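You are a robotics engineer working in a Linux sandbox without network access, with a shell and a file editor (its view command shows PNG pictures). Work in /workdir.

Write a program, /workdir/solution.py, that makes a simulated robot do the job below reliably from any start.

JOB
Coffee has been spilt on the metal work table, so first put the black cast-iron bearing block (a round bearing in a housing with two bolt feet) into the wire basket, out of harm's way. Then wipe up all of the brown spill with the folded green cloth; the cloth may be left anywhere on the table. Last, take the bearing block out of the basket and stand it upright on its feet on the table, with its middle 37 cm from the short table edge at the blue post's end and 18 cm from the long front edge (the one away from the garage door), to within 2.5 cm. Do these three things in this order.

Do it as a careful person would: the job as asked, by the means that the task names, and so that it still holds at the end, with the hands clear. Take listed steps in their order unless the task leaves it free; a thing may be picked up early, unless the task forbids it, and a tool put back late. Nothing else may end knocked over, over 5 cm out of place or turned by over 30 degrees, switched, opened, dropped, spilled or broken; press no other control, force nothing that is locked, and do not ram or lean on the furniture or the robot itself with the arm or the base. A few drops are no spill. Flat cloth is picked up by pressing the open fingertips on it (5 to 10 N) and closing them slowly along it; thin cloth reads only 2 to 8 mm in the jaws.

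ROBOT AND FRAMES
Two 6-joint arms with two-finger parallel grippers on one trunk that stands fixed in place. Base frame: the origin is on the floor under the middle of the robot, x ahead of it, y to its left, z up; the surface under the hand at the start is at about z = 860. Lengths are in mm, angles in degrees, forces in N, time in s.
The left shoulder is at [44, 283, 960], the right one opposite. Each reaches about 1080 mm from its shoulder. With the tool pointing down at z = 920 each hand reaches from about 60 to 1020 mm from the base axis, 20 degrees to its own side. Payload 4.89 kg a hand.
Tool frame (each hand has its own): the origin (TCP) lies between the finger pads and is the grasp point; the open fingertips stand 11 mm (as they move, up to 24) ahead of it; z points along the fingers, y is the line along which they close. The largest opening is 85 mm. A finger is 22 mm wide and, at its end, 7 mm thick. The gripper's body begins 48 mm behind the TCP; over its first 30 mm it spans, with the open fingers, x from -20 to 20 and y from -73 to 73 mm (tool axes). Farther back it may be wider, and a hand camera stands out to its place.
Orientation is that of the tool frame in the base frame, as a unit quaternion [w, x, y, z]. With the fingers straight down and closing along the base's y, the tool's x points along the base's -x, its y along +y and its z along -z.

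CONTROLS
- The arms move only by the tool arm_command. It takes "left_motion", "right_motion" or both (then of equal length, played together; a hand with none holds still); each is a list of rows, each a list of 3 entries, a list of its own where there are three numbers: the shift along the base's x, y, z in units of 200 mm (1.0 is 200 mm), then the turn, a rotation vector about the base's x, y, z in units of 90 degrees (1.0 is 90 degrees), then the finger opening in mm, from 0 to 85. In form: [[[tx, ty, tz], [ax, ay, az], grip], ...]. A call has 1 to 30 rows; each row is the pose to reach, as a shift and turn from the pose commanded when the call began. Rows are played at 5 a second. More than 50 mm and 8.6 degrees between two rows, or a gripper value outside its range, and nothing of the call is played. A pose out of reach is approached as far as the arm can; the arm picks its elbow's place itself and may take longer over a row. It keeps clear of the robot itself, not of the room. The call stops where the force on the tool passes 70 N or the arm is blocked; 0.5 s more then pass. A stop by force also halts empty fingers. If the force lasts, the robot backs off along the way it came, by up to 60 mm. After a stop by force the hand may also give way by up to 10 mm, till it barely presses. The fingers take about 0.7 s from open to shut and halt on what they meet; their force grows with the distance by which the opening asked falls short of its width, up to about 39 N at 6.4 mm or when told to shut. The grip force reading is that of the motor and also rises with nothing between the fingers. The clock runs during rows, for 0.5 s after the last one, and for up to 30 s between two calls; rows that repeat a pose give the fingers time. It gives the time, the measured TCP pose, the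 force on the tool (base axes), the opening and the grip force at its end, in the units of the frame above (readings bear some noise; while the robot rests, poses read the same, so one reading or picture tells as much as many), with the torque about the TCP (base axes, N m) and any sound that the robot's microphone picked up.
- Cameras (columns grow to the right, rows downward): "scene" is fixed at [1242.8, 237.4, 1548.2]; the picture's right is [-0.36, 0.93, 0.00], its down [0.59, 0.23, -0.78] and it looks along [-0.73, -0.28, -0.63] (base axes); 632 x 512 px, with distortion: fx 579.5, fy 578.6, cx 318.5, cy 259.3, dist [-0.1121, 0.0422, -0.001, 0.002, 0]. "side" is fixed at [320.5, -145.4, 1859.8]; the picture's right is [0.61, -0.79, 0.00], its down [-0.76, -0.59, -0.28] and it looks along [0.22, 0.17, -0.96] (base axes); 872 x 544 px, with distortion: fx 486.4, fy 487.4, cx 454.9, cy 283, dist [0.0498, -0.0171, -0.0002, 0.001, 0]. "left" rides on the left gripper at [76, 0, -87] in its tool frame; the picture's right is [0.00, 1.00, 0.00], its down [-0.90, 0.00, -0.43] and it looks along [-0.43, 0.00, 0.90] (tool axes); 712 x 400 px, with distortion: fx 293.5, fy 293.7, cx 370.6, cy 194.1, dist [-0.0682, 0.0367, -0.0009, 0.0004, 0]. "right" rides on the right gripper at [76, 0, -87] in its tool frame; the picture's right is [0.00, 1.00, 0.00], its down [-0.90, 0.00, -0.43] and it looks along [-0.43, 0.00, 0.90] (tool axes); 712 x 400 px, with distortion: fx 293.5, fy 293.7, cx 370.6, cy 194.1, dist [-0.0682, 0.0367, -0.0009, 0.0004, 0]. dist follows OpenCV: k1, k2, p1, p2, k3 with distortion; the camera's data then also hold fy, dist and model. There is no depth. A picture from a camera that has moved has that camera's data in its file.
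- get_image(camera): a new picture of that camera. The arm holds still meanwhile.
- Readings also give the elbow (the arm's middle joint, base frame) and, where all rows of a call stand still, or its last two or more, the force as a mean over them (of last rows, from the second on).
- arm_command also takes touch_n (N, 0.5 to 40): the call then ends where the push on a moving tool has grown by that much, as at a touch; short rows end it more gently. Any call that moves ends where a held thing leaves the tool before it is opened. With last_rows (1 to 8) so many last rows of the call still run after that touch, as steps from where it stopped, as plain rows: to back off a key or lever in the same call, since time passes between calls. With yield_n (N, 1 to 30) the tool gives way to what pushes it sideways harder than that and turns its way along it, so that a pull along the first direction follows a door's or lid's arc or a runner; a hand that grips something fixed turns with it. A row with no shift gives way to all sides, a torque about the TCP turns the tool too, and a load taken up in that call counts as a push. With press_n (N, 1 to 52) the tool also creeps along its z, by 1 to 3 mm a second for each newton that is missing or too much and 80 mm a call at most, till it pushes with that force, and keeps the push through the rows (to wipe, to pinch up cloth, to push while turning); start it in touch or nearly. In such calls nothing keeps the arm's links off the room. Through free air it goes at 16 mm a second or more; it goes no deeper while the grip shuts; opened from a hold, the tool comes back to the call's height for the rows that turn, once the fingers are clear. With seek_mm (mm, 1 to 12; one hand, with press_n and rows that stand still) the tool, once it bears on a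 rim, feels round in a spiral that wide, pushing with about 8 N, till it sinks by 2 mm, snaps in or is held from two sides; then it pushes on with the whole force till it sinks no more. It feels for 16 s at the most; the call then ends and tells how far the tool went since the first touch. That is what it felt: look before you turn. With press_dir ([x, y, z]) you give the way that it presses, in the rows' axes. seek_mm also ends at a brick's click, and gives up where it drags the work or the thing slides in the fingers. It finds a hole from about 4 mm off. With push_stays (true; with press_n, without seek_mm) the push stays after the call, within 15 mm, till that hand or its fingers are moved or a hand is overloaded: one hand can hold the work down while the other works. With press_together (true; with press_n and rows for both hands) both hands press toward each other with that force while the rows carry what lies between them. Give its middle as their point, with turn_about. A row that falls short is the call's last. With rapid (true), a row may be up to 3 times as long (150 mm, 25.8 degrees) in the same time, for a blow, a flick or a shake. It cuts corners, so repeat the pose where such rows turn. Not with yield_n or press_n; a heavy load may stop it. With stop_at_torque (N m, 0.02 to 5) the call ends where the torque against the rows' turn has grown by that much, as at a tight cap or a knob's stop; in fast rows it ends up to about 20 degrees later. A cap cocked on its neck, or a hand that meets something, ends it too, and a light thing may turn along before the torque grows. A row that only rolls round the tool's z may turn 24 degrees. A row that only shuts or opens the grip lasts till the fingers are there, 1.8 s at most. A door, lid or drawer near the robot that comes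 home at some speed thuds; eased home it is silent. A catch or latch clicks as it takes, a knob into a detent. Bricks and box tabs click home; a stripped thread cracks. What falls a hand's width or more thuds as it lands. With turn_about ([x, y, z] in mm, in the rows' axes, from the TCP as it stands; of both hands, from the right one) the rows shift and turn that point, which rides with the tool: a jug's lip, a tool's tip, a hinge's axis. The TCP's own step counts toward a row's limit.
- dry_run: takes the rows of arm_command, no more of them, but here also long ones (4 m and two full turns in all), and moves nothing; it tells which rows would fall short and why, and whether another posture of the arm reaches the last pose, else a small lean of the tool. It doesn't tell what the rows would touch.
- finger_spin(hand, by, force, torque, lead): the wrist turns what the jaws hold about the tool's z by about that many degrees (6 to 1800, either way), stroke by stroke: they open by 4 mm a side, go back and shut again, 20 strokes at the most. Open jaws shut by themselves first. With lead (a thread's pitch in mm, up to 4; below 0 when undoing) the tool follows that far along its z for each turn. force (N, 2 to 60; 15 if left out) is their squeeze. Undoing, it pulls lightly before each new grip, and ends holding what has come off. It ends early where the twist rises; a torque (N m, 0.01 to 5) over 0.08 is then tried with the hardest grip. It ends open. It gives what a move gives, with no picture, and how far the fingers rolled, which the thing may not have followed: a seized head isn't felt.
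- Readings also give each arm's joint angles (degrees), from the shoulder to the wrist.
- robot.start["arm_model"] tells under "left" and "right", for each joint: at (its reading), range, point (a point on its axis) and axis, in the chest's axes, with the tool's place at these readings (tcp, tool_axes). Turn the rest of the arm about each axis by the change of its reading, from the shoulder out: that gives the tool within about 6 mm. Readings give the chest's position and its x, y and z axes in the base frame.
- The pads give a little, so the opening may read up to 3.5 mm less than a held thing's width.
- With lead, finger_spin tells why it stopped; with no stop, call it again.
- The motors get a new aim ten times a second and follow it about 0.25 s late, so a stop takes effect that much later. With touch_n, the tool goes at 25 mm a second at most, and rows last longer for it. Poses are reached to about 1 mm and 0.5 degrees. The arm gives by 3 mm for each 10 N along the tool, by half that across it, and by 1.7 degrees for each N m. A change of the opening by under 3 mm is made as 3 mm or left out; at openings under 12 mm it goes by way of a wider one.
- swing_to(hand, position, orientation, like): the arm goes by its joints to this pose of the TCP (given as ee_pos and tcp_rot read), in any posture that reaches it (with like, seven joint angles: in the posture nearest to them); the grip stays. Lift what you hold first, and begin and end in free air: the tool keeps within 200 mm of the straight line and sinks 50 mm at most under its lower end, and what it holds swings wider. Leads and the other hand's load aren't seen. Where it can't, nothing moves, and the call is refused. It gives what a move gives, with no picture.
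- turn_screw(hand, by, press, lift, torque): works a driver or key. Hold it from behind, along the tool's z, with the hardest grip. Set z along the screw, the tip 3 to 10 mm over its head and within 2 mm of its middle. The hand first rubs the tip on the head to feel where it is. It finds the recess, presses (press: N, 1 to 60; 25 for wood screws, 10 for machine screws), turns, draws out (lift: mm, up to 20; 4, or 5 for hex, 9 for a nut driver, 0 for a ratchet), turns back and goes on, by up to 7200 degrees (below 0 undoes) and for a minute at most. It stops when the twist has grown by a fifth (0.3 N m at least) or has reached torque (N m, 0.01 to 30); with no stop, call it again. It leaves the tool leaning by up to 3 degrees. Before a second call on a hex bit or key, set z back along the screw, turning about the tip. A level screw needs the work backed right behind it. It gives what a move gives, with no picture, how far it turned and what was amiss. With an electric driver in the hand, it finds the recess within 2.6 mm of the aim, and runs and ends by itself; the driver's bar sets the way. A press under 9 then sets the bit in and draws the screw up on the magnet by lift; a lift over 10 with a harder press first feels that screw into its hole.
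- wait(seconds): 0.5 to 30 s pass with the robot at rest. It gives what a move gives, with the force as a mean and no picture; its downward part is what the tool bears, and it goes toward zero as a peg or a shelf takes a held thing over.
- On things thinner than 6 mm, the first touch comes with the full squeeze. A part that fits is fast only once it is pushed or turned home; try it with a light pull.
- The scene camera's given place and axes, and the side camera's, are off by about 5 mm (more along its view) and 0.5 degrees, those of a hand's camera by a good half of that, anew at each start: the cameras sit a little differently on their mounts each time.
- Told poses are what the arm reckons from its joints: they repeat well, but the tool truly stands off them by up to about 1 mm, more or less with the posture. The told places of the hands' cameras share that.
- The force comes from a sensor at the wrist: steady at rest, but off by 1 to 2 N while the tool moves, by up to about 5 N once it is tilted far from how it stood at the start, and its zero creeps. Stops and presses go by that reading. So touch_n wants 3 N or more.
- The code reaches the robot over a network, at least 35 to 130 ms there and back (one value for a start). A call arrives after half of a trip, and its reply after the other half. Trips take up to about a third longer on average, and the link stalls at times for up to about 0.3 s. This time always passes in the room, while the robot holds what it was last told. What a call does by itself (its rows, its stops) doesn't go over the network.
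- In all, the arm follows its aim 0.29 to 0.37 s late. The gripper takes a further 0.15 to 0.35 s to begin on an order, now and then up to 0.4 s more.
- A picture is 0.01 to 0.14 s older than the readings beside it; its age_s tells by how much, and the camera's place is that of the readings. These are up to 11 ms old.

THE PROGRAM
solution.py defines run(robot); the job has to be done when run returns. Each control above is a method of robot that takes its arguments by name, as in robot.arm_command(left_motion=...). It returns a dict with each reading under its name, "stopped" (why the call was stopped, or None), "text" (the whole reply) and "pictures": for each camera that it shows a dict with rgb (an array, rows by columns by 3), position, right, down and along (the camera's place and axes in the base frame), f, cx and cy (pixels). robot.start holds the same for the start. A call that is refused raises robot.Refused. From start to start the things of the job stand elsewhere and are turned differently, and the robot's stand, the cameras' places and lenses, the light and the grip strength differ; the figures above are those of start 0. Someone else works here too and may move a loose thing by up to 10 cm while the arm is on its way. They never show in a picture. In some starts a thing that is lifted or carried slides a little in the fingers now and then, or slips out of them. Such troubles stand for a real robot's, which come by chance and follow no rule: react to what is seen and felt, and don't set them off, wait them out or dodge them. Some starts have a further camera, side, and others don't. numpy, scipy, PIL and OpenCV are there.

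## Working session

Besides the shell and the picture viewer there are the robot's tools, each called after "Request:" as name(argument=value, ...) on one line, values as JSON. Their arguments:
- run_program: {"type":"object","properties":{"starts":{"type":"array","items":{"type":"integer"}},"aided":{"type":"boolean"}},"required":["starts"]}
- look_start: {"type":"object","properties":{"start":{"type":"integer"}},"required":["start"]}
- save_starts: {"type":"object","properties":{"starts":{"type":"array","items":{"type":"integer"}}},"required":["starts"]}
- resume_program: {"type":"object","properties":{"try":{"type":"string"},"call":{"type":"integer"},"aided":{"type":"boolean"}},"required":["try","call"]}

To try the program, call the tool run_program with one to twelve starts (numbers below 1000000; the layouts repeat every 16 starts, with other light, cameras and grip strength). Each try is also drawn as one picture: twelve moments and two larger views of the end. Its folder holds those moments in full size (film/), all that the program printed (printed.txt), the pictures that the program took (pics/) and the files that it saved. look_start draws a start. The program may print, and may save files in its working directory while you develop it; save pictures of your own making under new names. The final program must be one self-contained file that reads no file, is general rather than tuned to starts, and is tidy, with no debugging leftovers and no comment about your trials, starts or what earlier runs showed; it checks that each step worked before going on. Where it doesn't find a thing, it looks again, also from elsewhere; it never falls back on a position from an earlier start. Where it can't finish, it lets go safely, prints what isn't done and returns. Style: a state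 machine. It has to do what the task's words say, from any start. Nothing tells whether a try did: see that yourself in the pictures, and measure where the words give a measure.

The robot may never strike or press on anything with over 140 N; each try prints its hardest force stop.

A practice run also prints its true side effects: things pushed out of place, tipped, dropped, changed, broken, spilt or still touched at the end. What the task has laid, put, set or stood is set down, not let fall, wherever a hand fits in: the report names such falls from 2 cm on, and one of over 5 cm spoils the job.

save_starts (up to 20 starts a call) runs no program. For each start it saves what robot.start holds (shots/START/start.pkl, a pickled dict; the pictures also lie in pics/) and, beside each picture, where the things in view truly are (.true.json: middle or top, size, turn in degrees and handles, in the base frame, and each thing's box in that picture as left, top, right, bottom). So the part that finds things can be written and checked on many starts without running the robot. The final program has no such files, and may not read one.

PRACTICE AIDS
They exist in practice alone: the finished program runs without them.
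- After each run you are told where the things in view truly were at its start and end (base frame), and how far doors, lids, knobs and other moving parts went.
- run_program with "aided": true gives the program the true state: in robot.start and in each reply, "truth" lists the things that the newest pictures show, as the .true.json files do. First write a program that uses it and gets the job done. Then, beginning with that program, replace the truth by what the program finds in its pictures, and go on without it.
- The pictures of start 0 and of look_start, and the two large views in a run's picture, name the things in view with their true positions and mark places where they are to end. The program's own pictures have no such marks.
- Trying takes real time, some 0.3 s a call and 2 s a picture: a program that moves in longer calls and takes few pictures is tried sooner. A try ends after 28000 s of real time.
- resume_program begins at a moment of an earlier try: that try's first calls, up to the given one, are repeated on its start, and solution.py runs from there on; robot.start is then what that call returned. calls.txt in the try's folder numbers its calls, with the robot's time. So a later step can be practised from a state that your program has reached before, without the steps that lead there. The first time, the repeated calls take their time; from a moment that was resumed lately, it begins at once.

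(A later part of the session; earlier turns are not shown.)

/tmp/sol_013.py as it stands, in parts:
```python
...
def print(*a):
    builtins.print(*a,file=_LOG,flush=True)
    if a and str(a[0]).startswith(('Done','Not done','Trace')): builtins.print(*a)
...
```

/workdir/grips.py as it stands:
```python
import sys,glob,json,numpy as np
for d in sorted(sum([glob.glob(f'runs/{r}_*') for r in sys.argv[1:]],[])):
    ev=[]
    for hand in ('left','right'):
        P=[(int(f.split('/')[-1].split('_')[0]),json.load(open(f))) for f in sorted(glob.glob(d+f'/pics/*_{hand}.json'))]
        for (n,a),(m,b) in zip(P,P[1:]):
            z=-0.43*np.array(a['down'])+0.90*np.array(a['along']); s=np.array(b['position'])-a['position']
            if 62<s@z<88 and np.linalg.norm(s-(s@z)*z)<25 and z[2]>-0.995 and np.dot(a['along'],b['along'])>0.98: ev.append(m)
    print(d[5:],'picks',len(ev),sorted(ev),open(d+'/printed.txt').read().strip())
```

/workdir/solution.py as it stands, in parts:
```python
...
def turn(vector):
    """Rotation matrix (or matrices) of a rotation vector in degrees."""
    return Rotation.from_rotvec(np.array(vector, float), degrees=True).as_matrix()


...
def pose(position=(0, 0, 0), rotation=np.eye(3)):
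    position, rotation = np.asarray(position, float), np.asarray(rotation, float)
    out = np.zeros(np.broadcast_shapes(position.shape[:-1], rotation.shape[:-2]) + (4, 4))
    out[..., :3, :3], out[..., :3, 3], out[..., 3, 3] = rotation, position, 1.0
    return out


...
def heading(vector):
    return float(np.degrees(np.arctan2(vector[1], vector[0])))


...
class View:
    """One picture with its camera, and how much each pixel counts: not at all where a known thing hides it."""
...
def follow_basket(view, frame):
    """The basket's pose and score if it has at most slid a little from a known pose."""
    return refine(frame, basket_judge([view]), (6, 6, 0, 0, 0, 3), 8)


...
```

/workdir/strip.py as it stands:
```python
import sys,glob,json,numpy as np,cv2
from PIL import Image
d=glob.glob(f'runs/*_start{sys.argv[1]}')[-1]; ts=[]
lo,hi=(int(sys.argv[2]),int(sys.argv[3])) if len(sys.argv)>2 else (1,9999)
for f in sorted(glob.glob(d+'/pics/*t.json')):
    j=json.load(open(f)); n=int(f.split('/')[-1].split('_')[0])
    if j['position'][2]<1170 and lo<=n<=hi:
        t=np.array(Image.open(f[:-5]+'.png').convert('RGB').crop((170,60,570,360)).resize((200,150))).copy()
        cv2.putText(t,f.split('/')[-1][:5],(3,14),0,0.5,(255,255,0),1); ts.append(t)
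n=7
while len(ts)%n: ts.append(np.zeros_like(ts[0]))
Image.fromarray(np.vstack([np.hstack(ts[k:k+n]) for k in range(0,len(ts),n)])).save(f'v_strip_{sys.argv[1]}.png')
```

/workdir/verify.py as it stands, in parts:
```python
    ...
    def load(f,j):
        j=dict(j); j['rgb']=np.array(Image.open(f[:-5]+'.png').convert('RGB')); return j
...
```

View /workdir/v_three.png

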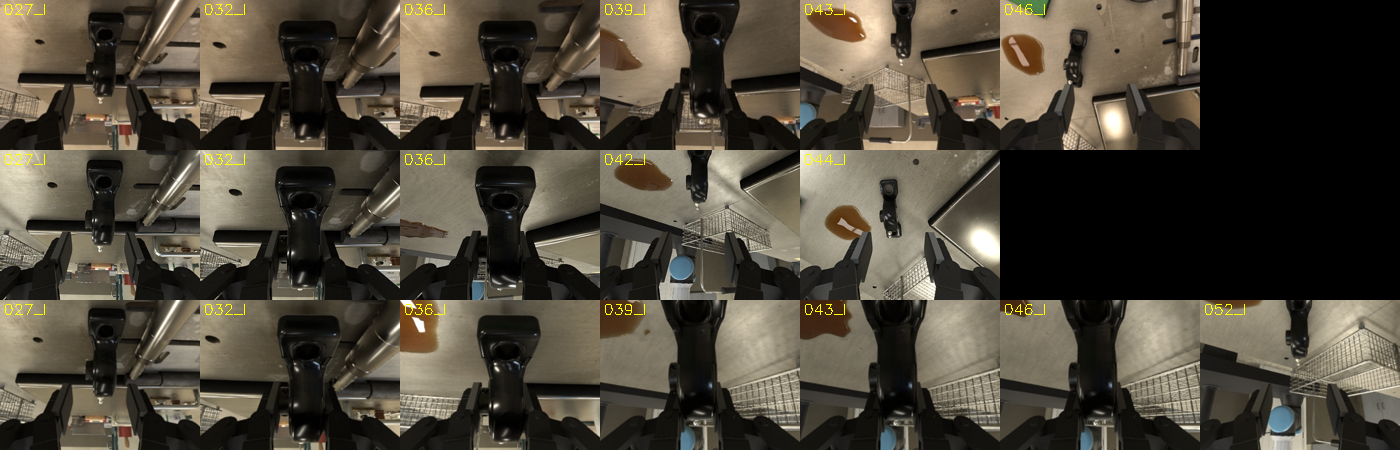

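View /workdir/v_inbasket.png

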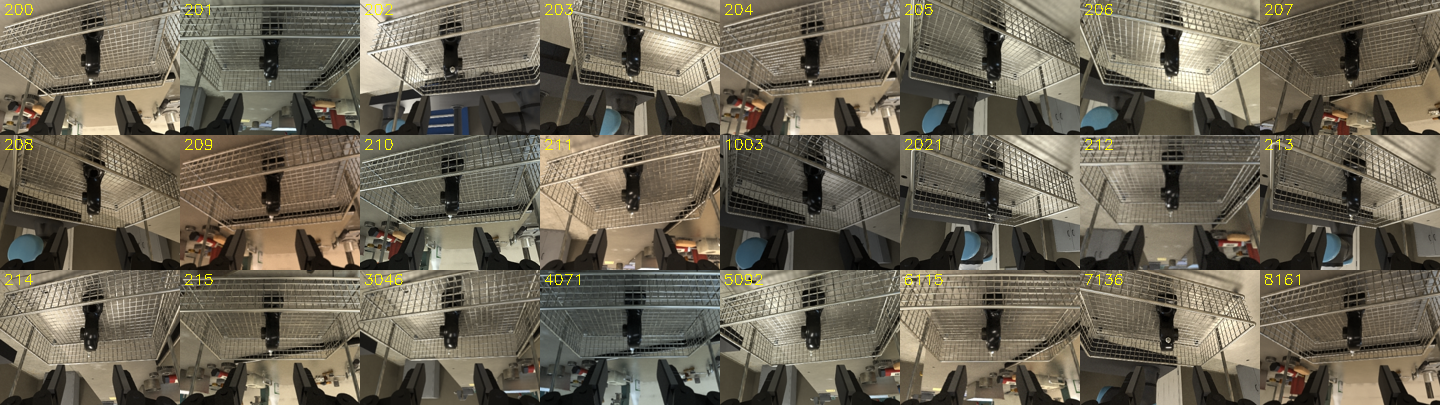

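Request:
run_program(starts=[31337,48210,59999,77770,104732,250013,333342,481224,612339,700004,845615,999990], aided=false)

```text
start 31337: the program ran to its end; ended at 210 s after 102 calls; force stops 0; side effects: none; picture: runs/035_start31337/film.png
truly, at the start (base frame, mm): black pillow block bearing middle [873.0, 63.0, 893.0], turned -90.0 degrees; wire parts basket top [553.0, -220.0, 874.0], turned -76.0 degrees; folded cleaning cloth middle [632.0, 287.0, 870.0], turned 101.0 degrees; table front strip top [575.0, -370.0, 860.0], turned -90.0 degrees; wire parts basket middle [553.0, -220.0, 960.0], turned -76.0 degrees; dark v-belt sheave middle [855.0, 202.0, 872.0], turned -90.0 degrees
truly, at the end (base frame, mm): black pillow block bearing middle [624.0, 43.0, 893.0], turned -151.0 degrees; wire parts basket top [553.0, -220.0, 874.0], turned -76.0 degrees; folded cleaning cloth middle [617.0, 308.0, 870.0], turned 100.0 degrees; table front strip top [575.0, -370.0, 860.0], turned -90.0 degrees
truly, parts that move: bearing inner ring turns from 0 (shut) to 360 (open) degrees: 0 at the start, -3.9 to 0.2 on the way, -2.2 at the end; long puller jaw turns from -4 (shut) to 45 (open) degrees: -0 at the start, -0 to -0 on the way, -0 at the end; short puller jaw turns from -4 (shut) to 45 (open) degrees: -0 at the start, -0 to -0 on the way, -0 at the end; puller forcing screw turns from 0 (shut) to 6912 (open) degrees: 1440 at the start, 1440 to 1440 on the way, 1440 at the end; puller screw point slides from 0 (shut) to 24 (open) mm: 5 at the start, 5 to 5 on the way, 5 at the end
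Done.

start 48210: the program ran to its end; ended at 225 s after 117 calls; force stops 0; side effects: none; picture: runs/035_start48210/film.png
truly, at the start (base frame, mm): black pillow block bearing middle [923.0, 63.0, 893.0], turned -90.0 degrees; wire parts basket top [620.0, -210.0, 874.0], turned 0.0 degrees; folded cleaning cloth middle [665.0, 301.0, 870.0], turned -14.0 degrees; table front strip top [625.0, -370.0, 860.0], turned -90.0 degrees; wire parts basket middle [620.0, -210.0, 960.0], turned 0.0 degrees; split coupling cover middle [910.0, 326.0, 892.0], turned -90.0 degrees; dark v-belt sheave middle [905.0, 202.0, 872.0], turned -90.0 degrees
truly, at the end (base frame, mm): black pillow block bearing middle [669.0, 39.0, 893.0], turned -74.0 degrees; wire parts basket top [620.0, -210.0, 874.0], turned 0.0 degrees; folded cleaning cloth middle [661.0, 295.0, 870.0], turned -14.0 degrees; table front strip top [625.0, -370.0, 860.0], turned -90.0 degrees
truly, parts that move: bearing inner ring turns from 0 (shut) to 360 (open) degrees: 0 at the start, 0 to 3.6 on the way, 3.5 at the end; long puller jaw turns from -4 (shut) to 45 (open) degrees: -0 at the start, -0 to -0 on the way, -0 at the end; short puller jaw turns from -4 (shut) to 45 (open) degrees: -0 at the start, -0 to -0 on the way, -0 at the end; puller forcing screw turns from 0 (shut) to 6912 (open) degrees: 1440 at the start, 1440 to 1440 on the way, 1440 at the end; puller screw point slides from 0 (shut) to 24 (open) mm: 5 at the start, 5 to 5 on the way, 5 at the end
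Done.

start 59999: the program ran to its end; ended at 226 s after 114 calls; force stops 0; side effects: none; picture: runs/035_start59999/film.png
truly, at the start (base frame, mm): black pillow block bearing middle [813.0, 77.0, 893.0], turned -90.0 degrees; wire parts basket top [515.0, -198.0, 874.0], turned -25.0 degrees; folded cleaning cloth middle [596.0, 319.0, 870.0], turned 115.0 degrees; table front strip top [525.0, -370.0, 860.0], turned -90.0 degrees; wire parts basket middle [515.0, -198.0, 960.0], turned -25.0 degrees; split coupling cover middle [810.0, 326.0, 892.0], turned -90.0 degrees; dark v-belt sheave middle [805.0, 202.0, 872.0], turned -90.0 degrees; steel spur gear middle [725.0, -505.0, 874.0], turned -90.0 degrees; bearing inner ring middle [811.0, 77.0, 892.0], turned to 0.0 degrees (shut 0.0, open 360.0); polished stepped shaft middle [872.0, 176.0, 873.0], turned -90.0 degrees
truly, at the end (base frame, mm): black pillow block bearing middle [573.0, 42.0, 893.0], turned -55.0 degrees; wire parts basket top [515.0, -198.0, 874.0], turned -25.0 degrees; folded cleaning cloth middle [572.0, 296.0, 870.0], turned 116.0 degrees; table front strip top [525.0, -370.0, 860.0], turned -90.0 degrees
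truly, parts that move: bearing inner ring turns from 0 (shut) to 360 (open) degrees: 0 at the start, -0.2 to 2.7 on the way, 2.7 at the end; long puller jaw turns from -4 (shut) to 45 (open) degrees: -0 at the start, -0 to -0 on the way, -0 at the end; short puller jaw turns from -4 (shut) to 45 (open) degrees: -0 at the start, -0 to -0 on the way, -0 at the end; puller forcing screw turns from 0 (shut) to 6912 (open) degrees: 1440 at the start, 1440 to 1440 on the way, 1440 at the end; puller screw point slides from 0 (shut) to 24 (open) mm: 5 at the start, 5 to 5 on the way, 5 at the end
Done.

start 77770: the program ran to its end; ended at 219 s after 102 calls; force stops 0; side effects: none; picture: runs/035_start77770/film.png
truly, at the start (base frame, mm): black pillow block bearing middle [870.0, 30.0, 893.0], turned -90.0 degrees; wire parts basket top [552.0, -259.0, 874.0], turned 172.0 degrees; folded cleaning cloth middle [613.0, 234.0, 870.0], turned -59.0 degrees; table front strip top [575.0, -420.0, 860.0], turned -90.0 degrees; wire parts basket middle [552.0, -259.0, 960.0], turned 172.0 degrees; split coupling cover middle [860.0, 276.0, 892.0], turned -90.0 degrees; dark v-belt sheave middle [855.0, 152.0, 872.0], turned -90.0 degrees
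truly, at the end (base frame, mm): black pillow block bearing middle [621.0, -6.0, 893.0], turned -54.0 degrees; wire parts basket top [552.0, -259.0, 874.0], turned 172.0 degrees; folded cleaning cloth middle [610.0, 254.0, 870.0], turned -58.0 degrees; table front strip top [575.0, -420.0, 860.0], turned -90.0 degrees
truly, parts that move: bearing inner ring turns from 0 (shut) to 360 (open) degrees: 0 at the start, -2.7 to 0 on the way, -2.6 at the end; long puller jaw turns from -4 (shut) to 45 (open) degrees: -0 at the start, -0 to -0 on the way, -0 at the end; short puller jaw turns from -4 (shut) to 45 (open) degrees: -0 at the start, -0 to -0 on the way, -0 at the end; puller forcing screw turns from 0 (shut) to 6912 (open) degrees: 1440 at the start, 1440 to 1440 on the way, 1440 at the end; puller screw point slides from 0 (shut) to 24 (open) mm: 5 at the start, 5 to 5 on the way, 5 at the end
Done.

start 104732: the program ran to its end; ended at 291 s after 146 calls; force stops 0; side effects: none; picture: runs/035_start104732/film.png
truly, at the start (base frame, mm): black pillow block bearing middle [854.0, 20.0, 893.0], turned -90.0 degrees; wire parts basket top [568.0, -272.0, 874.0], turned -178.0 degrees; folded cleaning cloth middle [621.0, 226.0, 870.0], turned -141.0 degrees; table front strip top [575.0, -420.0, 860.0], turned -90.0 degrees; wire parts basket middle [568.0, -272.0, 960.0], turned -178.0 degrees; split coupling cover middle [860.0, 276.0, 892.0], turned -90.0 degrees; dark v-belt sheave middle [855.0, 152.0, 872.0], turned -90.0 degrees; bearing inner ring middle [852.0, 20.0, 892.0], turned to 0.0 degrees (shut 0.0, open 360.0); polished stepped shaft middle [922.0, 126.0, 873.0], turned -90.0 degrees; long puller jaw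 middle [978.0, 135.0, 868.0], turned to -0.0 degrees (shut -4.0, open 45.0); short puller jaw middle [999.0, 103.0, 868.0], turned to -0.0 degrees (shut -4.0, open 45.0); two-jaw gear puller middle [1016.0, 133.0, 871.0], turned -146.0 degrees
truly, at the end (base frame, mm): black pillow block bearing middle [622.0, 0.0, 893.0], turned -74.0 degrees; wire parts basket top [568.0, -272.0, 874.0], turned -178.0 degrees; folded cleaning cloth middle [615.0, 251.0, 870.0], turned -141.0 degrees; table front strip top [575.0, -420.0, 860.0], turned -90.0 degrees
truly, parts that move: bearing inner ring turns from 0 (shut) to 360 (open) degrees: 0 at the start, -3.8 to 6.8 on the way, -2 at the end; long puller jaw turns from -4 (shut) to 45 (open) degrees: -0 at the start, -0 to -0 on the way, -0 at the end; short puller jaw turns from -4 (shut) to 45 (open) degrees: -0 at the start, -0 to -0 on the way, -0 at the end; puller forcing screw turns from 0 (shut) to 6912 (open) degrees: 1440 at the start, 1440 to 1440 on the way, 1440 at the end; puller screw point slides from 0 (shut) to 24 (open) mm: 5 at the start, 5 to 5 on the way, 5 at the end
Done.

start 250013: the program ran to its end; ended at 214 s after 105 calls; force stops 0; side effects: none; picture: runs/035_start250013/film.png
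truly, at the start (base frame, mm): black pillow block bearing middle [823.0, 13.0, 893.0], turned -90.0 degrees; wire parts basket top [508.0, -275.0, 874.0], turned -174.0 degrees; folded cleaning cloth middle [577.0, 273.0, 870.0], turned 166.0 degrees; table front strip top [525.0, -420.0, 860.0], turned -90.0 degrees; wire parts basket middle [508.0, -275.0, 960.0], turned -174.0 degrees; split coupling cover middle [810.0, 276.0, 892.0], turned -90.0 degrees; dark v-belt sheave middle [805.0, 152.0, 872.0], turned -90.0 degrees; bearing inner ring middle [821.0, 13.0, 892.0], turned to 0.0 degrees (shut 0.0, open 360.0)
truly, at the end (base frame, mm): black pillow block bearing middle [572.0, -7.0, 893.0], turned -160.0 degrees; wire parts basket top [508.0, -275.0, 874.0], turned -174.0 degrees; folded cleaning cloth middle [559.0, 252.0, 870.0], turned 166.0 degrees; table front strip top [525.0, -420.0, 860.0], turned -90.0 degrees
truly, parts that move: bearing inner ring turns from 0 (shut) to 360 (open) degrees: 0 at the start, 0 to 2.8 on the way, 2.7 at the end; long puller jaw turns from -4 (shut) to 45 (open) degrees: -0 at the start, -0 to -0 on the way, -0 at the end; short puller jaw turns from -4 (shut) to 45 (open) degrees: -0 at the start, -0 to -0 on the way, -0 at the end; puller forcing screw turns from 0 (shut) to 6912 (open) degrees: 1440 at the start, 1440 to 1440 on the way, 1440 at the end; puller screw point slides from 0 (shut) to 24 (open) mm: 5 at the start, 5 to 5 on the way, 5 at the end
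Done.

start 333342: the program ran to its end; ended at 235 s after 115 calls; force stops 0; side effects: none; picture: runs/035_start333342/film.png
truly, at the start (base frame, mm): black pillow block bearing middle [856.0, -2.0, 893.0], turned -90.0 degrees; wire parts basket top [561.0, -244.0, 874.0], turned -146.0 degrees; folded cleaning cloth middle [642.0, 251.0, 870.0], turned 60.0 degrees; table front strip top [575.0, -420.0, 860.0], turned -90.0 degrees; wire parts basket middle [561.0, -244.0, 960.0], turned -146.0 degrees; split coupling cover middle [860.0, 276.0, 892.0], turned -90.0 degrees; dark v-belt sheave middle [855.0, 152.0, 872.0], turned -90.0 degrees; bearing inner ring middle [854.0, -2.0, 892.0], turned to 0.0 degrees (shut 0.0, open 360.0); polished stepped shaft middle [922.0, 126.0, 873.0], turned -90.0 degrees
truly, at the end (base frame, mm): black pillow block bearing middle [623.0, -3.0, 893.0], turned -147.0 degrees; wire parts basket top [561.0, -244.0, 874.0], turned -146.0 degrees; folded cleaning cloth middle [615.0, 252.0, 870.0], turned 60.0 degrees; table front strip top [575.0, -420.0, 860.0], turned -90.0 degrees
truly, parts that move: bearing inner ring turns from 0 (shut) to 360 (open) degrees: 0 at the start, -0.7 to 0.7 on the way, 0.7 at the end; long puller jaw turns from -4 (shut) to 45 (open) degrees: -0 at the start, -0 to -0 on the way, -0 at the end; short puller jaw turns from -4 (shut) to 45 (open) degrees: -0 at the start, -0 to -0 on the way, -0 at the end; puller forcing screw turns from 0 (shut) to 6912 (open) degrees: 1440 at the start, 1440 to 1440 on the way, 1440 at the end; puller screw point slides from 0 (shut) to 24 (open) mm: 5 at the start, 5 to 5 on the way, 5 at the end
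Done.

start 481224: the program ran to its end; ended at 227 s after 116 calls; force stops 0; side effects: none; picture: runs/035_start481224/film.png
truly, at the start (base frame, mm): black pillow block bearing middle [855.0, -22.0, 893.0], turned -90.0 degrees; wire parts basket top [570.0, -310.0, 874.0], turned 0.0 degrees; folded cleaning cloth middle [545.0, 227.0, 870.0], turned -175.0 degrees; table front strip top [575.0, -470.0, 860.0], turned -90.0 degrees; wire parts basket middle [570.0, -310.0, 960.0], turned 0.0 degrees; split coupling cover middle [860.0, 226.0, 892.0], turned -90.0 degrees; bearing inner ring middle [853.0, -22.0, 892.0], turned to 0.0 degrees (shut 0.0, open 360.0); dark v-belt sheave middle [855.0, 102.0, 872.0], turned -90.0 degrees
truly, at the end (base frame, mm): black pillow block bearing middle [622.0, -59.0, 893.0], turned -75.0 degrees; wire parts basket top [570.0, -310.0, 874.0], turned 0.0 degrees; folded cleaning cloth middle [614.0, 203.0, 870.0], turned -176.0 degrees; table front strip top [575.0, -470.0, 860.0], turned -90.0 degrees
truly, parts that move: bearing inner ring turns from 0 (shut) to 360 (open) degrees: 0 at the start, -0.1 to 3.4 on the way, 1.6 at the end; long puller jaw turns from -4 (shut) to 45 (open) degrees: -0 at the start, -0 to -0 on the way, -0 at the end; short puller jaw turns from -4 (shut) to 45 (open) degrees: -0 at the start, -0 to -0 on the way, -0 at the end; puller forcing screw turns from 0 (shut) to 6912 (open) degrees: 1440 at the start, 1440 to 1440 on the way, 1440 at the end; puller screw point slides from 0 (shut) to 24 (open) mm: 5 at the start, 5 to 5 on the way, 5 at the end
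Done.

start 612339: the program ran to its end; ended at 203 s after 100 calls; force stops 0; side effects: none; picture: runs/035_start612339/film.png
truly, at the start (base frame, mm): black pillow block bearing middle [923.0, 13.0, 893.0], turned -90.0 degrees; wire parts basket top [601.0, -245.0, 874.0], turned -63.0 degrees; folded cleaning cloth middle [711.0, 227.0, 870.0], turned 143.0 degrees; table front strip top [625.0, -420.0, 860.0], turned -90.0 degrees; wire parts basket middle [601.0, -245.0, 960.0], turned -63.0 degrees
truly, at the end (base frame, mm): black pillow block bearing middle [673.0, -3.0, 893.0], turned -18.0 degrees; wire parts basket top [601.0, -245.0, 874.0], turned -63.0 degrees; folded cleaning cloth middle [663.0, 259.0, 870.0], turned 143.0 degrees; table front strip top [625.0, -420.0, 860.0], turned -90.0 degrees
truly, parts that move: bearing inner ring turns from 0 (shut) to 360 (open) degrees: 0 at the start, 0 to 2.2 on the way, 1.8 at the end; long puller jaw turns from -4 (shut) to 45 (open) degrees: -0 at the start, -0 to -0 on the way, -0 at the end; short puller jaw turns from -4 (shut) to 45 (open) degrees: -0 at the start, -0 to -0 on the way, -0 at the end; puller forcing screw turns from 0 (shut) to 6912 (open) degrees: 1440 at the start, 1440 to 1440 on the way, 1440 at the end; puller screw point slides from 0 (shut) to 24 (open) mm: 5 at the start, 5 to 5 on the way, 5 at the end
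Done.

start 700004: the program ran to its end; ended at 228 s after 106 calls; force stops 0; side effects: none; picture: runs/035_start700004/film.png
truly, at the start (base frame, mm): black pillow block bearing middle [807.0, -18.0, 893.0], turned -90.0 degrees; wire parts basket top [506.0, -307.0, 874.0], turned -85.0 degrees; folded cleaning cloth middle [577.0, 215.0, 870.0], turned -77.0 degrees; table front strip top [525.0, -470.0, 860.0], turned -90.0 degrees; wire parts basket middle [506.0, -307.0, 960.0], turned -85.0 degrees; steel spur gear middle [725.0, -605.0, 874.0], turned -90.0 degrees; split coupling cover middle [810.0, 226.0, 892.0], turned -90.0 degrees; scrubbing brush middle [815.0, -615.0, 877.0], turned -8.0 degrees; dark v-belt sheave middle [805.0, 102.0, 872.0], turned -90.0 degrees; set-screw shaft collar middle [700.0, -680.0, 867.0], turned -90.0 degrees; stainless tank lid middle [950.0, -332.0, 891.0], turned -90.0 degrees; bearing inner ring middle [805.0, -18.0, 892.0], turned to 0.0 degrees (shut 0.0, open 360.0)
truly, at the end (base frame, mm): black pillow block bearing middle [576.0, -55.0, 893.0], turned -160.0 degrees; wire parts basket top [506.0, -307.0, 874.0], turned -85.0 degrees; folded cleaning cloth middle [564.0, 201.0, 870.0], turned -77.0 degrees; table front strip top [525.0, -470.0, 860.0], turned -90.0 degrees; wire parts basket middle [506.0, -307.0, 960.0], turned -85.0 degrees
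truly, parts that move: bearing inner ring turns from 0 (shut) to 360 (open) degrees: 0 at the start, -0.4 to 3.4 on the way, 3.2 at the end; long puller jaw turns from -4 (shut) to 45 (open) degrees: -0 at the start, -0 to -0 on the way, -0 at the end; short puller jaw turns from -4 (shut) to 45 (open) degrees: -0 at the start, -0 to -0 on the way, -0 at the end; puller forcing screw turns from 0 (shut) to 6912 (open) degrees: 1440 at the start, 1440 to 1440 on the way, 1440 at the end; puller screw point slides from 0 (shut) to 24 (open) mm: 5 at the start, 5 to 5 on the way, 5 at the end
Done.

start 845615: the program ran to its end; ended at 426 s after 210 calls; force stops 0; side effects: none; picture: runs/035_start845615/film.png
truly, at the start (base frame, mm): black pillow block bearing middle [813.0, 77.0, 893.0], turned -90.0 degrees; wire parts basket top [515.0, -198.0, 874.0], turned -25.0 degrees; folded cleaning cloth middle [596.0, 319.0, 870.0], turned 115.0 degrees; table front strip top [525.0, -370.0, 860.0], turned -90.0 degrees; wire parts basket middle [515.0, -198.0, 960.0], turned -25.0 degrees; split coupling cover middle [810.0, 326.0, 892.0], turned -90.0 degrees; dark v-belt sheave middle [805.0, 202.0, 872.0], turned -90.0 degrees; steel spur gear middle [725.0, -505.0, 874.0], turned -90.0 degrees; stainless tank lid middle [950.0, -232.0, 891.0], turned -90.0 degrees; scrubbing brush middle [815.0, -515.0, 877.0], turned -8.0 degrees; bearing inner ring middle [811.0, 77.0, 892.0], turned to 0.0 degrees (shut 0.0, open 360.0)
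truly, at the end (base frame, mm): black pillow block bearing middle [571.0, 38.0, 893.0], turned -59.0 degrees; wire parts basket top [530.0, -171.0, 874.0], turned -29.0 degrees; folded cleaning cloth middle [559.0, 294.0, 870.0], turned 115.0 degrees; table front strip top [525.0, -370.0, 860.0], turned -90.0 degrees
truly, parts that move: bearing inner ring turns from 0 (shut) to 360 (open) degrees: 0 at the start, -27.2 to 0.1 on the way, -24.1 at the end; long puller jaw turns from -4 (shut) to 45 (open) degrees: -0 at the start, -0 to -0 on the way, -0 at the end; short puller jaw turns from -4 (shut) to 45 (open) degrees: -0 at the start, -0 to -0 on the way, -0 at the end; puller forcing screw turns from 0 (shut) to 6912 (open) degrees: 1440 at the start, 1440 to 1440 on the way, 1440 at the end; puller screw point slides from 0 (shut) to 24 (open) mm: 5 at the start, 5 to 5 on the way, 5 at the end
Done.

start 999990: the program ran to its end; ended at 212 s after 108 calls; force stops 0; side effects: none; picture: runs/035_start999990/film.png
truly, at the start (base frame, mm): black pillow block bearing middle [923.0, 13.0, 893.0], turned -90.0 degrees; wire parts basket top [590.0, -239.0, 868.0], turned 94.0 degrees; folded cleaning cloth middle [715.0, 227.0, 870.0], turned -16.0 degrees; table front strip top [625.0, -420.0, 860.0], turned -90.0 degrees; wire parts basket middle [586.0, -239.0, 954.0], turned 94.0 degrees
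truly, at the end (base frame, mm): black pillow block bearing middle [671.0, -6.0, 893.0], turned -130.0 degrees; wire parts basket top [590.0, -239.0, 868.0], turned 94.0 degrees; folded cleaning cloth middle [662.0, 252.0, 870.0], turned -16.0 degrees; table front strip top [625.0, -420.0, 860.0], turned -90.0 degrees
truly, parts that move: bearing inner ring turns from 0 (shut) to 360 (open) degrees: 0 at the start, -1.5 to 1.9 on the way, 1.7 at the end; long puller jaw turns from -4 (shut) to 45 (open) degrees: -0 at the start, -0 to -0 on the way, -0 at the end; short puller jaw turns from -4 (shut) to 45 (open) degrees: -0 at the start, -0 to -0 on the way, -0 at the end; puller forcing screw turns from 0 (shut) to 6912 (open) degrees: 1440 at the start, 1440 to 1440 on the way, 1440 at the end; puller screw point slides from 0 (shut) to 24 (open) mm: 5 at the start, 5 to 5 on the way, 5 at the end
Done.
```

```bash
cd /workdir && python verify.py 035; python grips.py 035; python strip.py 845615
```

```text
035_start104732 picks 3 [27, 71, 143] Done.
035_start250013 picks 2 [27, 101] Done.
035_start31337 picks 2 [27, 96] Done.
035_start333342 picks 2 [27, 106] Done.
035_start481224 picks 2 [27, 106] Done.
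035_start48210 picks 2 [27, 110] Done.
035_start59999 picks 2 [27, 105] Done.
035_start612339 picks 2 [27, 99] Done.
035_start700004 picks 2 [27, 103] Done.
035_start77770 picks 3 [29, 96, 114] Done.
035_start845615 picks 5 [27, 53, 81, 166, 209] Done.
035_start999990 picks 2 [27, 101] Done.
```

View /workdir/v_strip_845615.png

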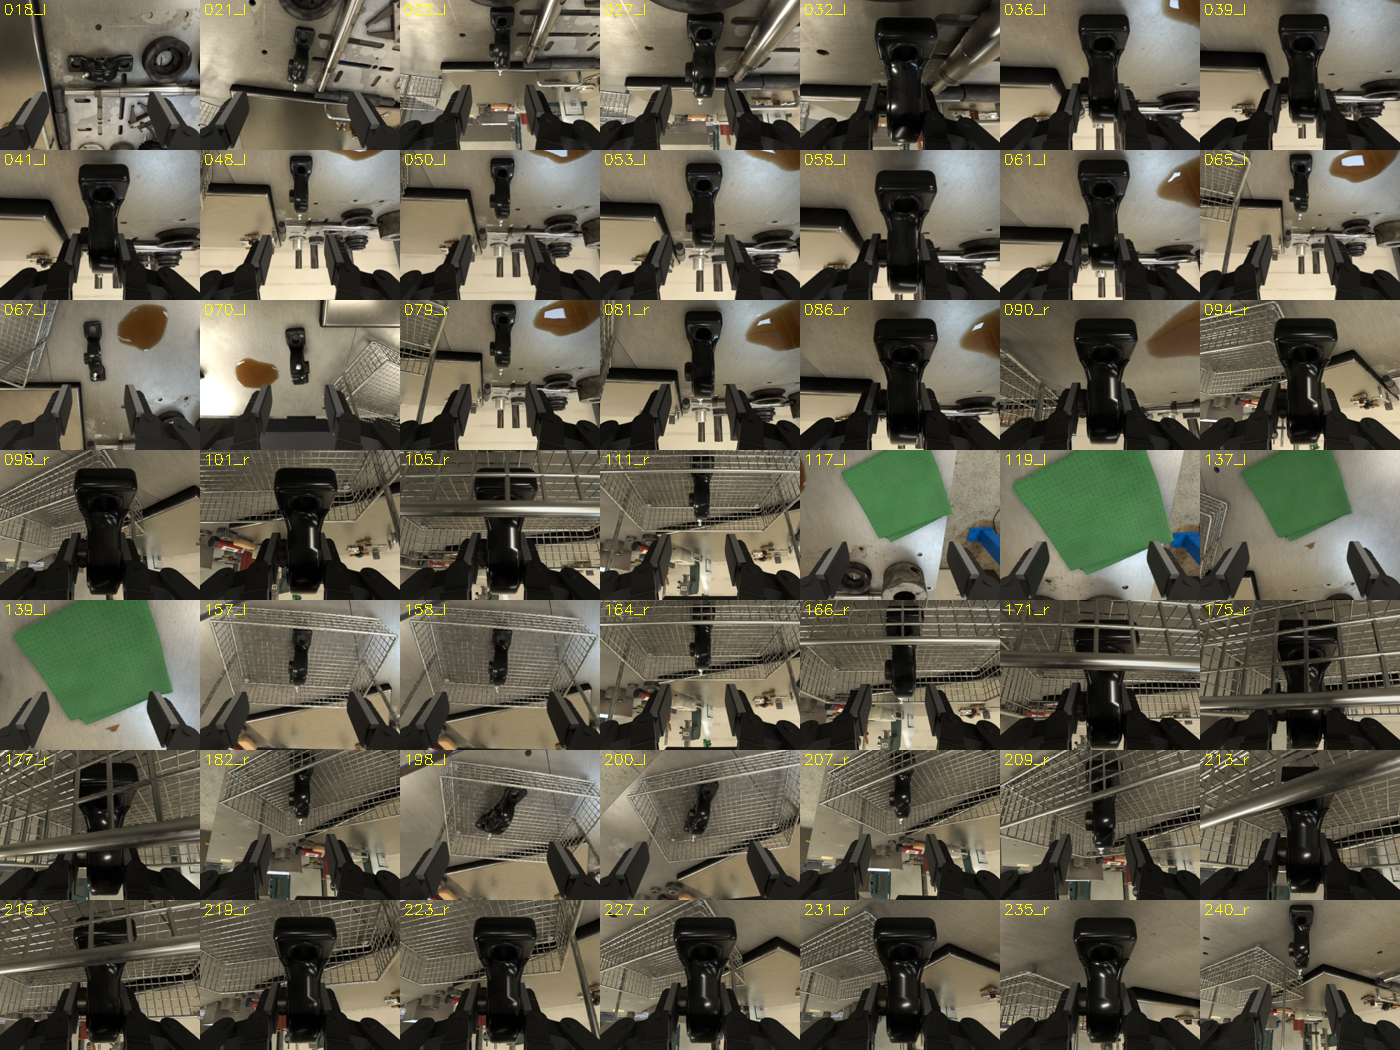

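```bash
cd /workdir && python - <<'E'
import glob,json,numpy as np,cv2
from PIL import Image
import solution as S
d='runs/035_start845615'
def tool(j):
    c,s=0.9026,0.4305
    R=np.column_stack([-c*np.array(j['down'])-s*np.array(j['along']),j['right'],-s*np.array(j['down'])+c*np.array(j['along'])])
    return S.pose(np.array(j['position'])-R@S.CAMERA_AT,R)
known=S.pose([515,-198,860],S.turn((-25+90)*S.UP))
for f in sorted(glob.glob(d+'/pics/*.json')):
    n=int(f.split('/')[-1].split('_')[0])
    if 94<=n<=236:
        j=json.load(open(f)); j['rgb']=np.array(Image.open(f[:-5]+'.png').convert('RGB'))
        s=''
        if j['position'][2]>1200:
            b,sc=S.follow_basket(S.View(j),known); s=f'basket {b[:3,3].round()} yaw {S.heading(b[:3,0])-90:.0f} score {sc:.2f}'
            if sc<0.4: s=f'score {sc:.2f}'
        else:
            t=tool(j); s=f'tcp {t[:3,3].round()} yaw {S.heading(t[:3,2]):.0f} cam {np.round(j["position"])}'
        print(f.split('/')[-1][:-5],s)
E
ls runs/035_start845615/film; grep -n "" runs/035_start845615/calls.txt | sed -n 138,160p | cut -d: -f2 | tr '\n' ';'
```

```text
094_right tcp [503. -23. 995.] yaw -41 cam [ 416.   51. 1012.]
095_left basket [ 512. -196.  860.] yaw -25 score 0.49
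096_scene basket [ 513. -205.  860.] yaw -25 score 0.72
098_right tcp [489. -51. 995.] yaw -55 cam [ 424.   43. 1013.]
099_left basket [ 512. -196.  860.] yaw -24 score 0.50
101_right tcp [ 528. -160.  995.] yaw -25 cam [ 425. -112. 1013.]
102_left score 0.37
103_scene basket [ 514. -204.  860.] yaw -25 score 0.54
105_right tcp [ 507. -204.  928.] yaw -26 cam [ 404. -155.  946.]
111_right tcp [ 436. -169. 1015.] yaw -26 cam [ 333. -120. 1037.]
117_left tcp [ 593.  314. 1042.] yaw 130 cam [ 518.  314. 1129.]
119_left tcp [594. 316. 951.] yaw 132 cam [ 518.  316. 1038.]
135_left basket [ 517. -202.  860.] yaw -25 score 0.50
137_left tcp [ 475.   87. 1042.] yaw -104 cam [ 399.   88. 1129.]
139_left tcp [474.  87. 952.] yaw -138 cam [ 398.   87. 1039.]
154_left basket [ 516. -202.  860.] yaw -25 score 0.47
155_right basket [ 519. -202.  860.] yaw -25 score 0.71
157_left tcp [ 449. -179. 1040.] yaw -21 cam [ 359. -147. 1106.]
158_left tcp [ 449. -179. 1040.] yaw -21 cam [ 359. -146. 1106.]
163_left basket [ 511. -197.  860.] yaw -24 score 0.53
164_right tcp [ 434. -169. 1012.] yaw -26 cam [ 332. -119. 1029.]
166_right tcp [ 480. -191.  955.] yaw -26 cam [ 377. -141.  973.]
171_right tcp [ 508. -204.  927.] yaw -25 cam [ 404. -155.  945.]
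172_left basket [ 523. -176.  860.] yaw -28 score 0.48
173_scene basket [ 535. -180.  860.] yaw -28 score 0.45
175_right tcp [ 492. -214.  924.] yaw -43 cam [ 408. -135.  934.]
177_right tcp [ 500. -199.  925.] yaw -58 cam [ 439. -101.  935.]
182_right tcp [ 457. -130. 1015.] yaw -58 cam [ 396.  -34. 1035.]
187_right basket [ 514. -205.  860.] yaw -28 score 0.46
189_right basket [ 518. -193.  860.] yaw -29 score 0.51
192_left basket [ 520. -198.  860.] yaw -28 score 0.59
195_left basket [ 523. -195.  860.] yaw -28 score 0.44
198_left tcp [ 439. -176. 1040.] yaw -20 cam [ 350. -143. 1106.]
200_left tcp [ 451. -155. 1041.] yaw -40 cam [ 378.  -94. 1106.]
206_left basket [ 526. -174.  860.] yaw -27 score 0.51
207_right tcp [ 455. -129. 1013.] yaw -58 cam [ 394.  -32. 1031.]
209_right tcp [ 478. -166.  956.] yaw -58 cam [418. -69. 974.]
213_right tcp [ 507. -199.  927.] yaw -59 cam [ 448. -102.  944.]
214_left basket [ 525. -174.  860.] yaw -28 score 0.57
216_right tcp [ 537. -146.  928.] yaw -44 cam [455. -67. 946.]
217_left score 0.40
219_right tcp [ 545. -131.  972.] yaw -44 cam [462. -53. 990.]
220_left score 0.32
221_scene basket [ 512. -206.  860.] yaw -30 score 0.41
223_right tcp [ 539. -110.  994.] yaw -44 cam [ 456.  -31. 1013.]
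224_left score 0.37
225_scene basket [ 524. -184.  860.] yaw -30 score 0.57
227_right tcp [513. -21. 995.] yaw -59 cam [ 454.   76. 1012.]
228_left basket [ 526. -174.  860.] yaw -28 score 0.57
229_scene basket [ 524. -183.  860.] yaw -30 score 0.63
231_right tcp [537.  20. 995.] yaw -59 cam [ 477.  118. 1012.]
232_left score 0.33
233_scene basket [ 521. -190.  860.] yaw -29 score 0.56
235_right tcp [563.  42. 914.] yaw -59 cam [504. 139. 932.]
00_0s.png
01_44s.png
02_75s.png
03_99s.png
04_135s.png
05_148s.png
06_166s.png
07_213s.png
08_274s.png
09_328s.png
10_402s.png
11_426s.png
138 301.9 s arm_command;139 302.0 s get_image;140 305.0 s arm_command;141 308.2 s arm_command;142 310.5 s arm_command;143 310.5 s get_image;144 310.7 s get_image;145 310.8 s get_image;146 315.0 s arm_command;147 315.1 s get_image;148 316.9 s arm_command;149 317.0 s get_image;150 318.8 s arm_command;151 320.9 s arm_command;152 323.2 s arm_command;153 325.7 s arm_command;154 325.8 s get_image;155 327.5 s arm_command;156 330.9 s arm_command;157 333.5 s arm_command;158 333.6 s get_image;159 336.0 s arm_command;160 336.1 s get_image;
```

```bash
cd /workdir && python - <<'E'
import numpy as np,cv2
from PIL import Image
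d='runs/035_start845615/pics/'
ts=[]
for n in ('105_right','171_right','111_right','164_right','166_right','175_right'):
    t=np.array(Image.open(d+n+'.png').convert('RGB').resize((570,320))).copy(); cv2.putText(t,n,(3,14),0,0.5,(255,255,0),1); ts.append(t)
Image.fromarray(np.vstack([np.hstack(ts[k:k+2]) for k in (0,2,4)])).save('v_tmp.png')
E
sed -n 133,143p runs/035_start845615/calls.txt | tr '\n' ';'
```

```text
133 293.9 s arm_command;134 298.0 s arm_command;135 299.5 s arm_command;136 299.6 s get_image;137 299.7 s get_image;138 301.9 s arm_command;139 302.0 s get_image;140 305.0 s arm_command;141 308.2 s arm_command;142 310.5 s arm_command;143 310.5 s get_image;
```

View /workdir/v_tmp.png

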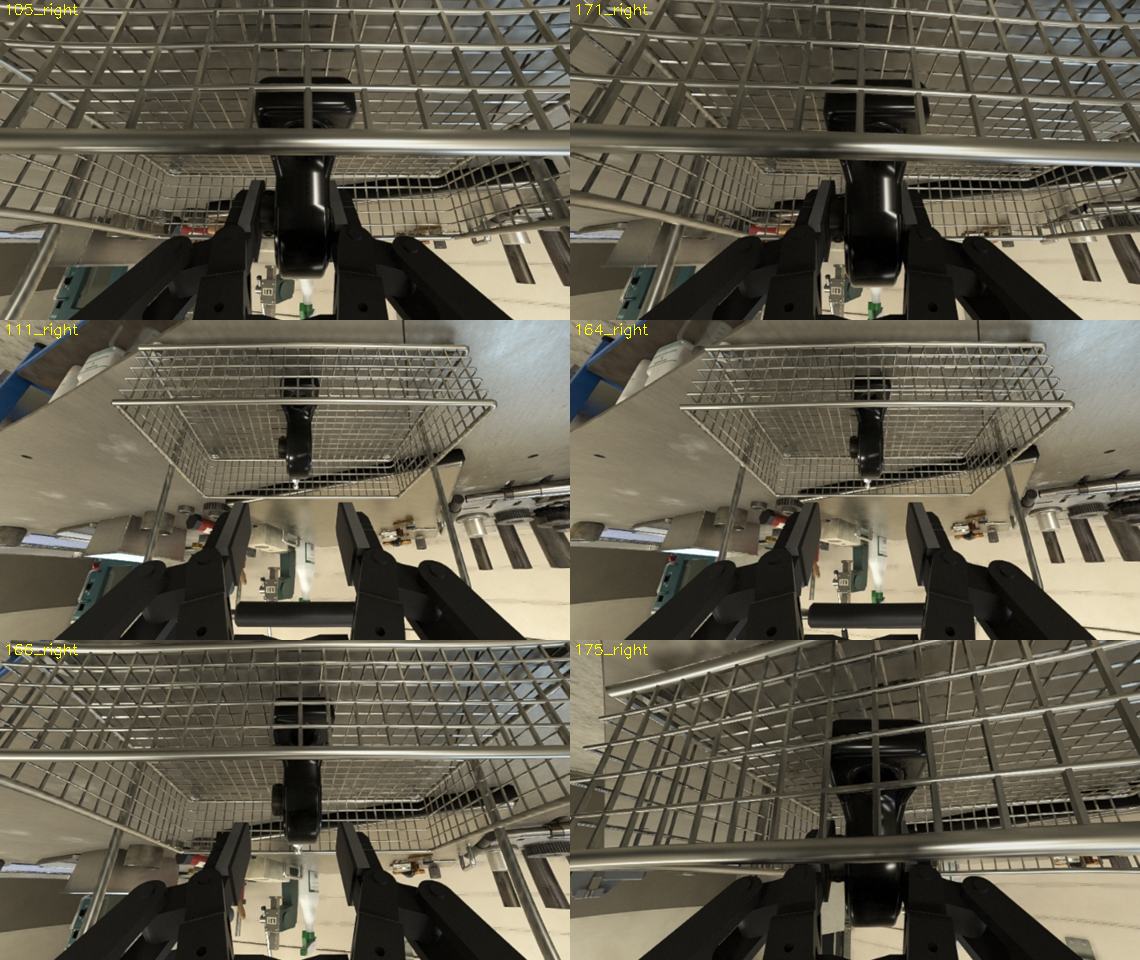

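```bash
cd /workdir && python strip.py 104732 30 66; python strip.py 77770 96 125; python - <<'E'
import numpy as np,json,glob
from PIL import Image
Image.fromarray(np.vstack([np.array(Image.open(f'v_strip_{n}.png')) for n in (104732,77770)])).save('v_three.png')
Image.open('v_end_035.png').resize((1185,720)).save('v_end_035s.png')
for f in sorted(glob.glob('runs/035_start104732/pics/0[3-5]*_left.json')): print(f[-13:],np.round(json.load(open(f))['position']))
E
cmp solution.py runs/035_start999990/solution.py && echo same
```

```text
032_left.json [841. 145. 931.]
036_left.json [729. 142. 932.]
039_left.json [674.  30. 934.]
043_left.json [ 732.   89. 1031.]
055_left.json [ 551.   30. 1290.]
057_left.json [ 510.  200. 1340.]
same
```

View /workdir/v_three.png

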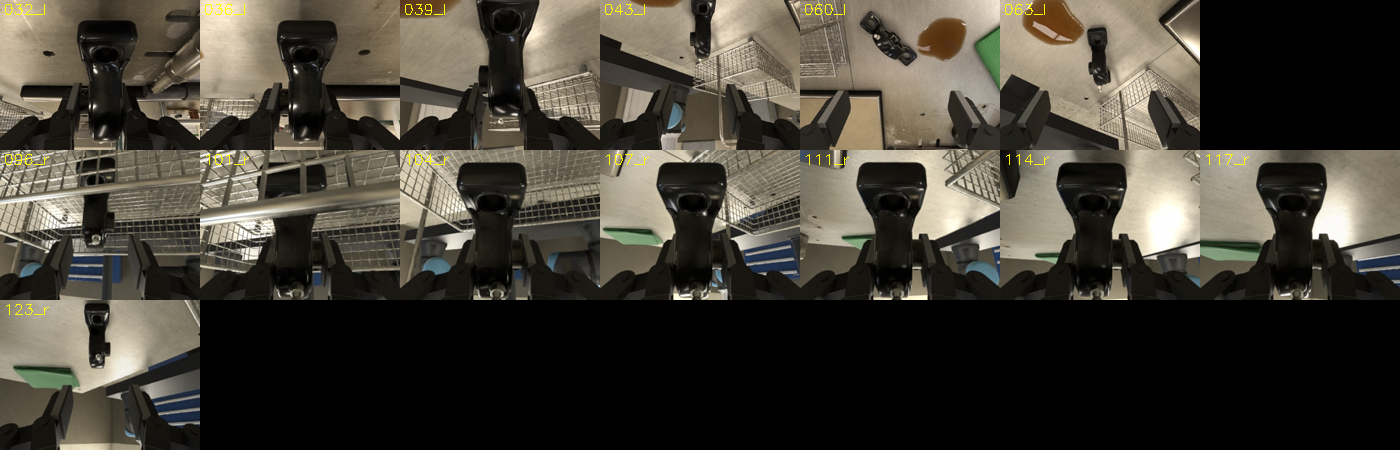

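View /workdir/v_wipe_035.png

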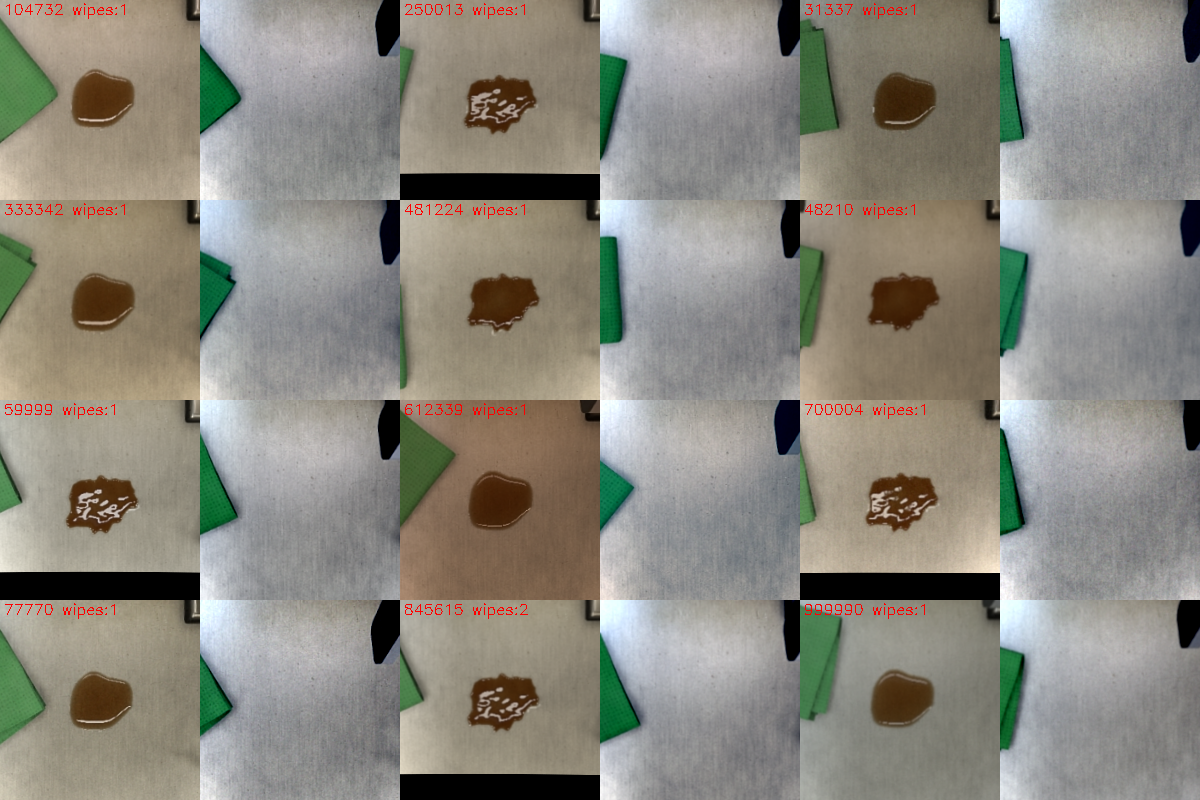

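View /workdir/v_end_035s.png

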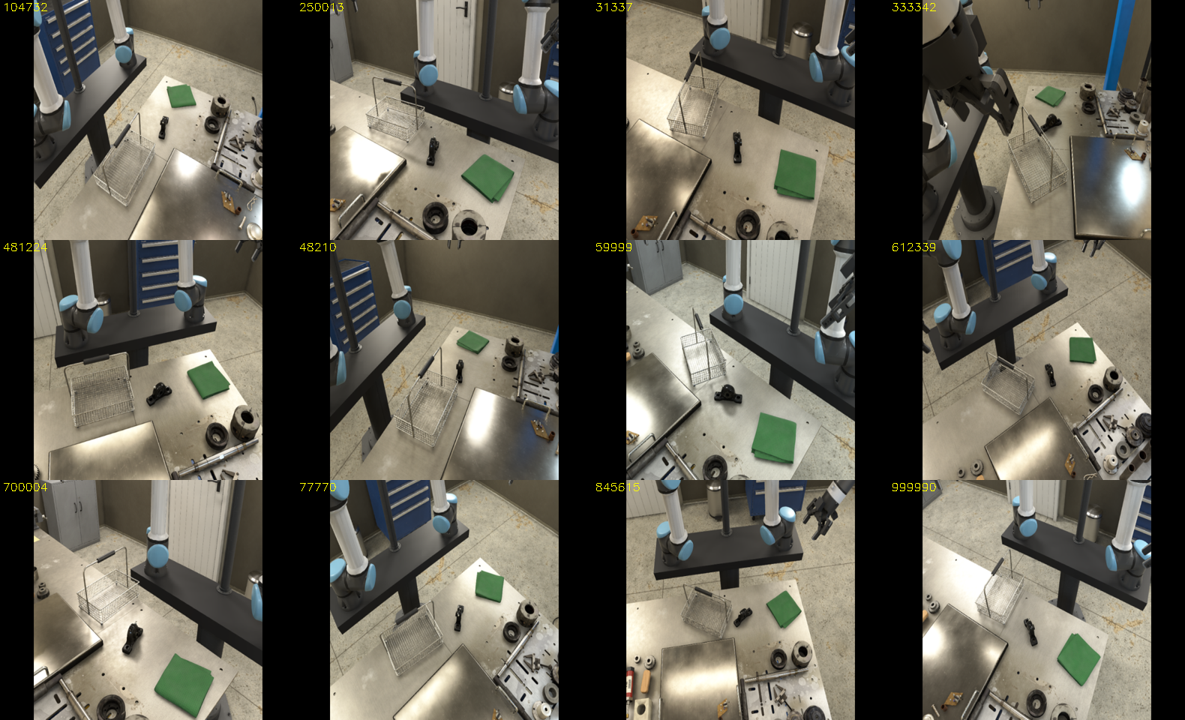

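```bash
cd /workdir && python - <<'E'
import glob,json,numpy as np,cv2
from PIL import Image
ts=[]
for d in sorted(glob.glob('runs/035_*')):
    P=[(f,json.load(open(f))) for f in sorted(glob.glob(d+'/pics/*t.json')) if '/000_' not in f]
    low=[(f,j) for f,j in P if j['position'][2]<1170]
    k=next(i for i,(f,j) in enumerate(low) if (-0.43*np.array(j['down'])+0.9*np.array(j['along']))[2]<-0.995 and abs(j['right'][1])>0.999 and j['position'][2]<1135 and i>4 and low[i+1][1]['position'][2]<1045 and abs(low[i+1][1]['right'][1])>0.999)
    t=np.array(Image.open(low[k-1][0][:-5]+'.png').convert('RGB').crop((170,20,570,320)).resize((180,135))).copy()
    cv2.putText(t,d.split('start')[1],(3,14),0,0.5,(255,255,0),1); ts.append(t)
Image.fromarray(np.vstack([np.hstack(ts[k:k+6]) for k in range(0,12,6)])).save('v_inbasket.png')
E
cmp solution.py final_033.py && echo unchanged
```

```text
unchanged
```

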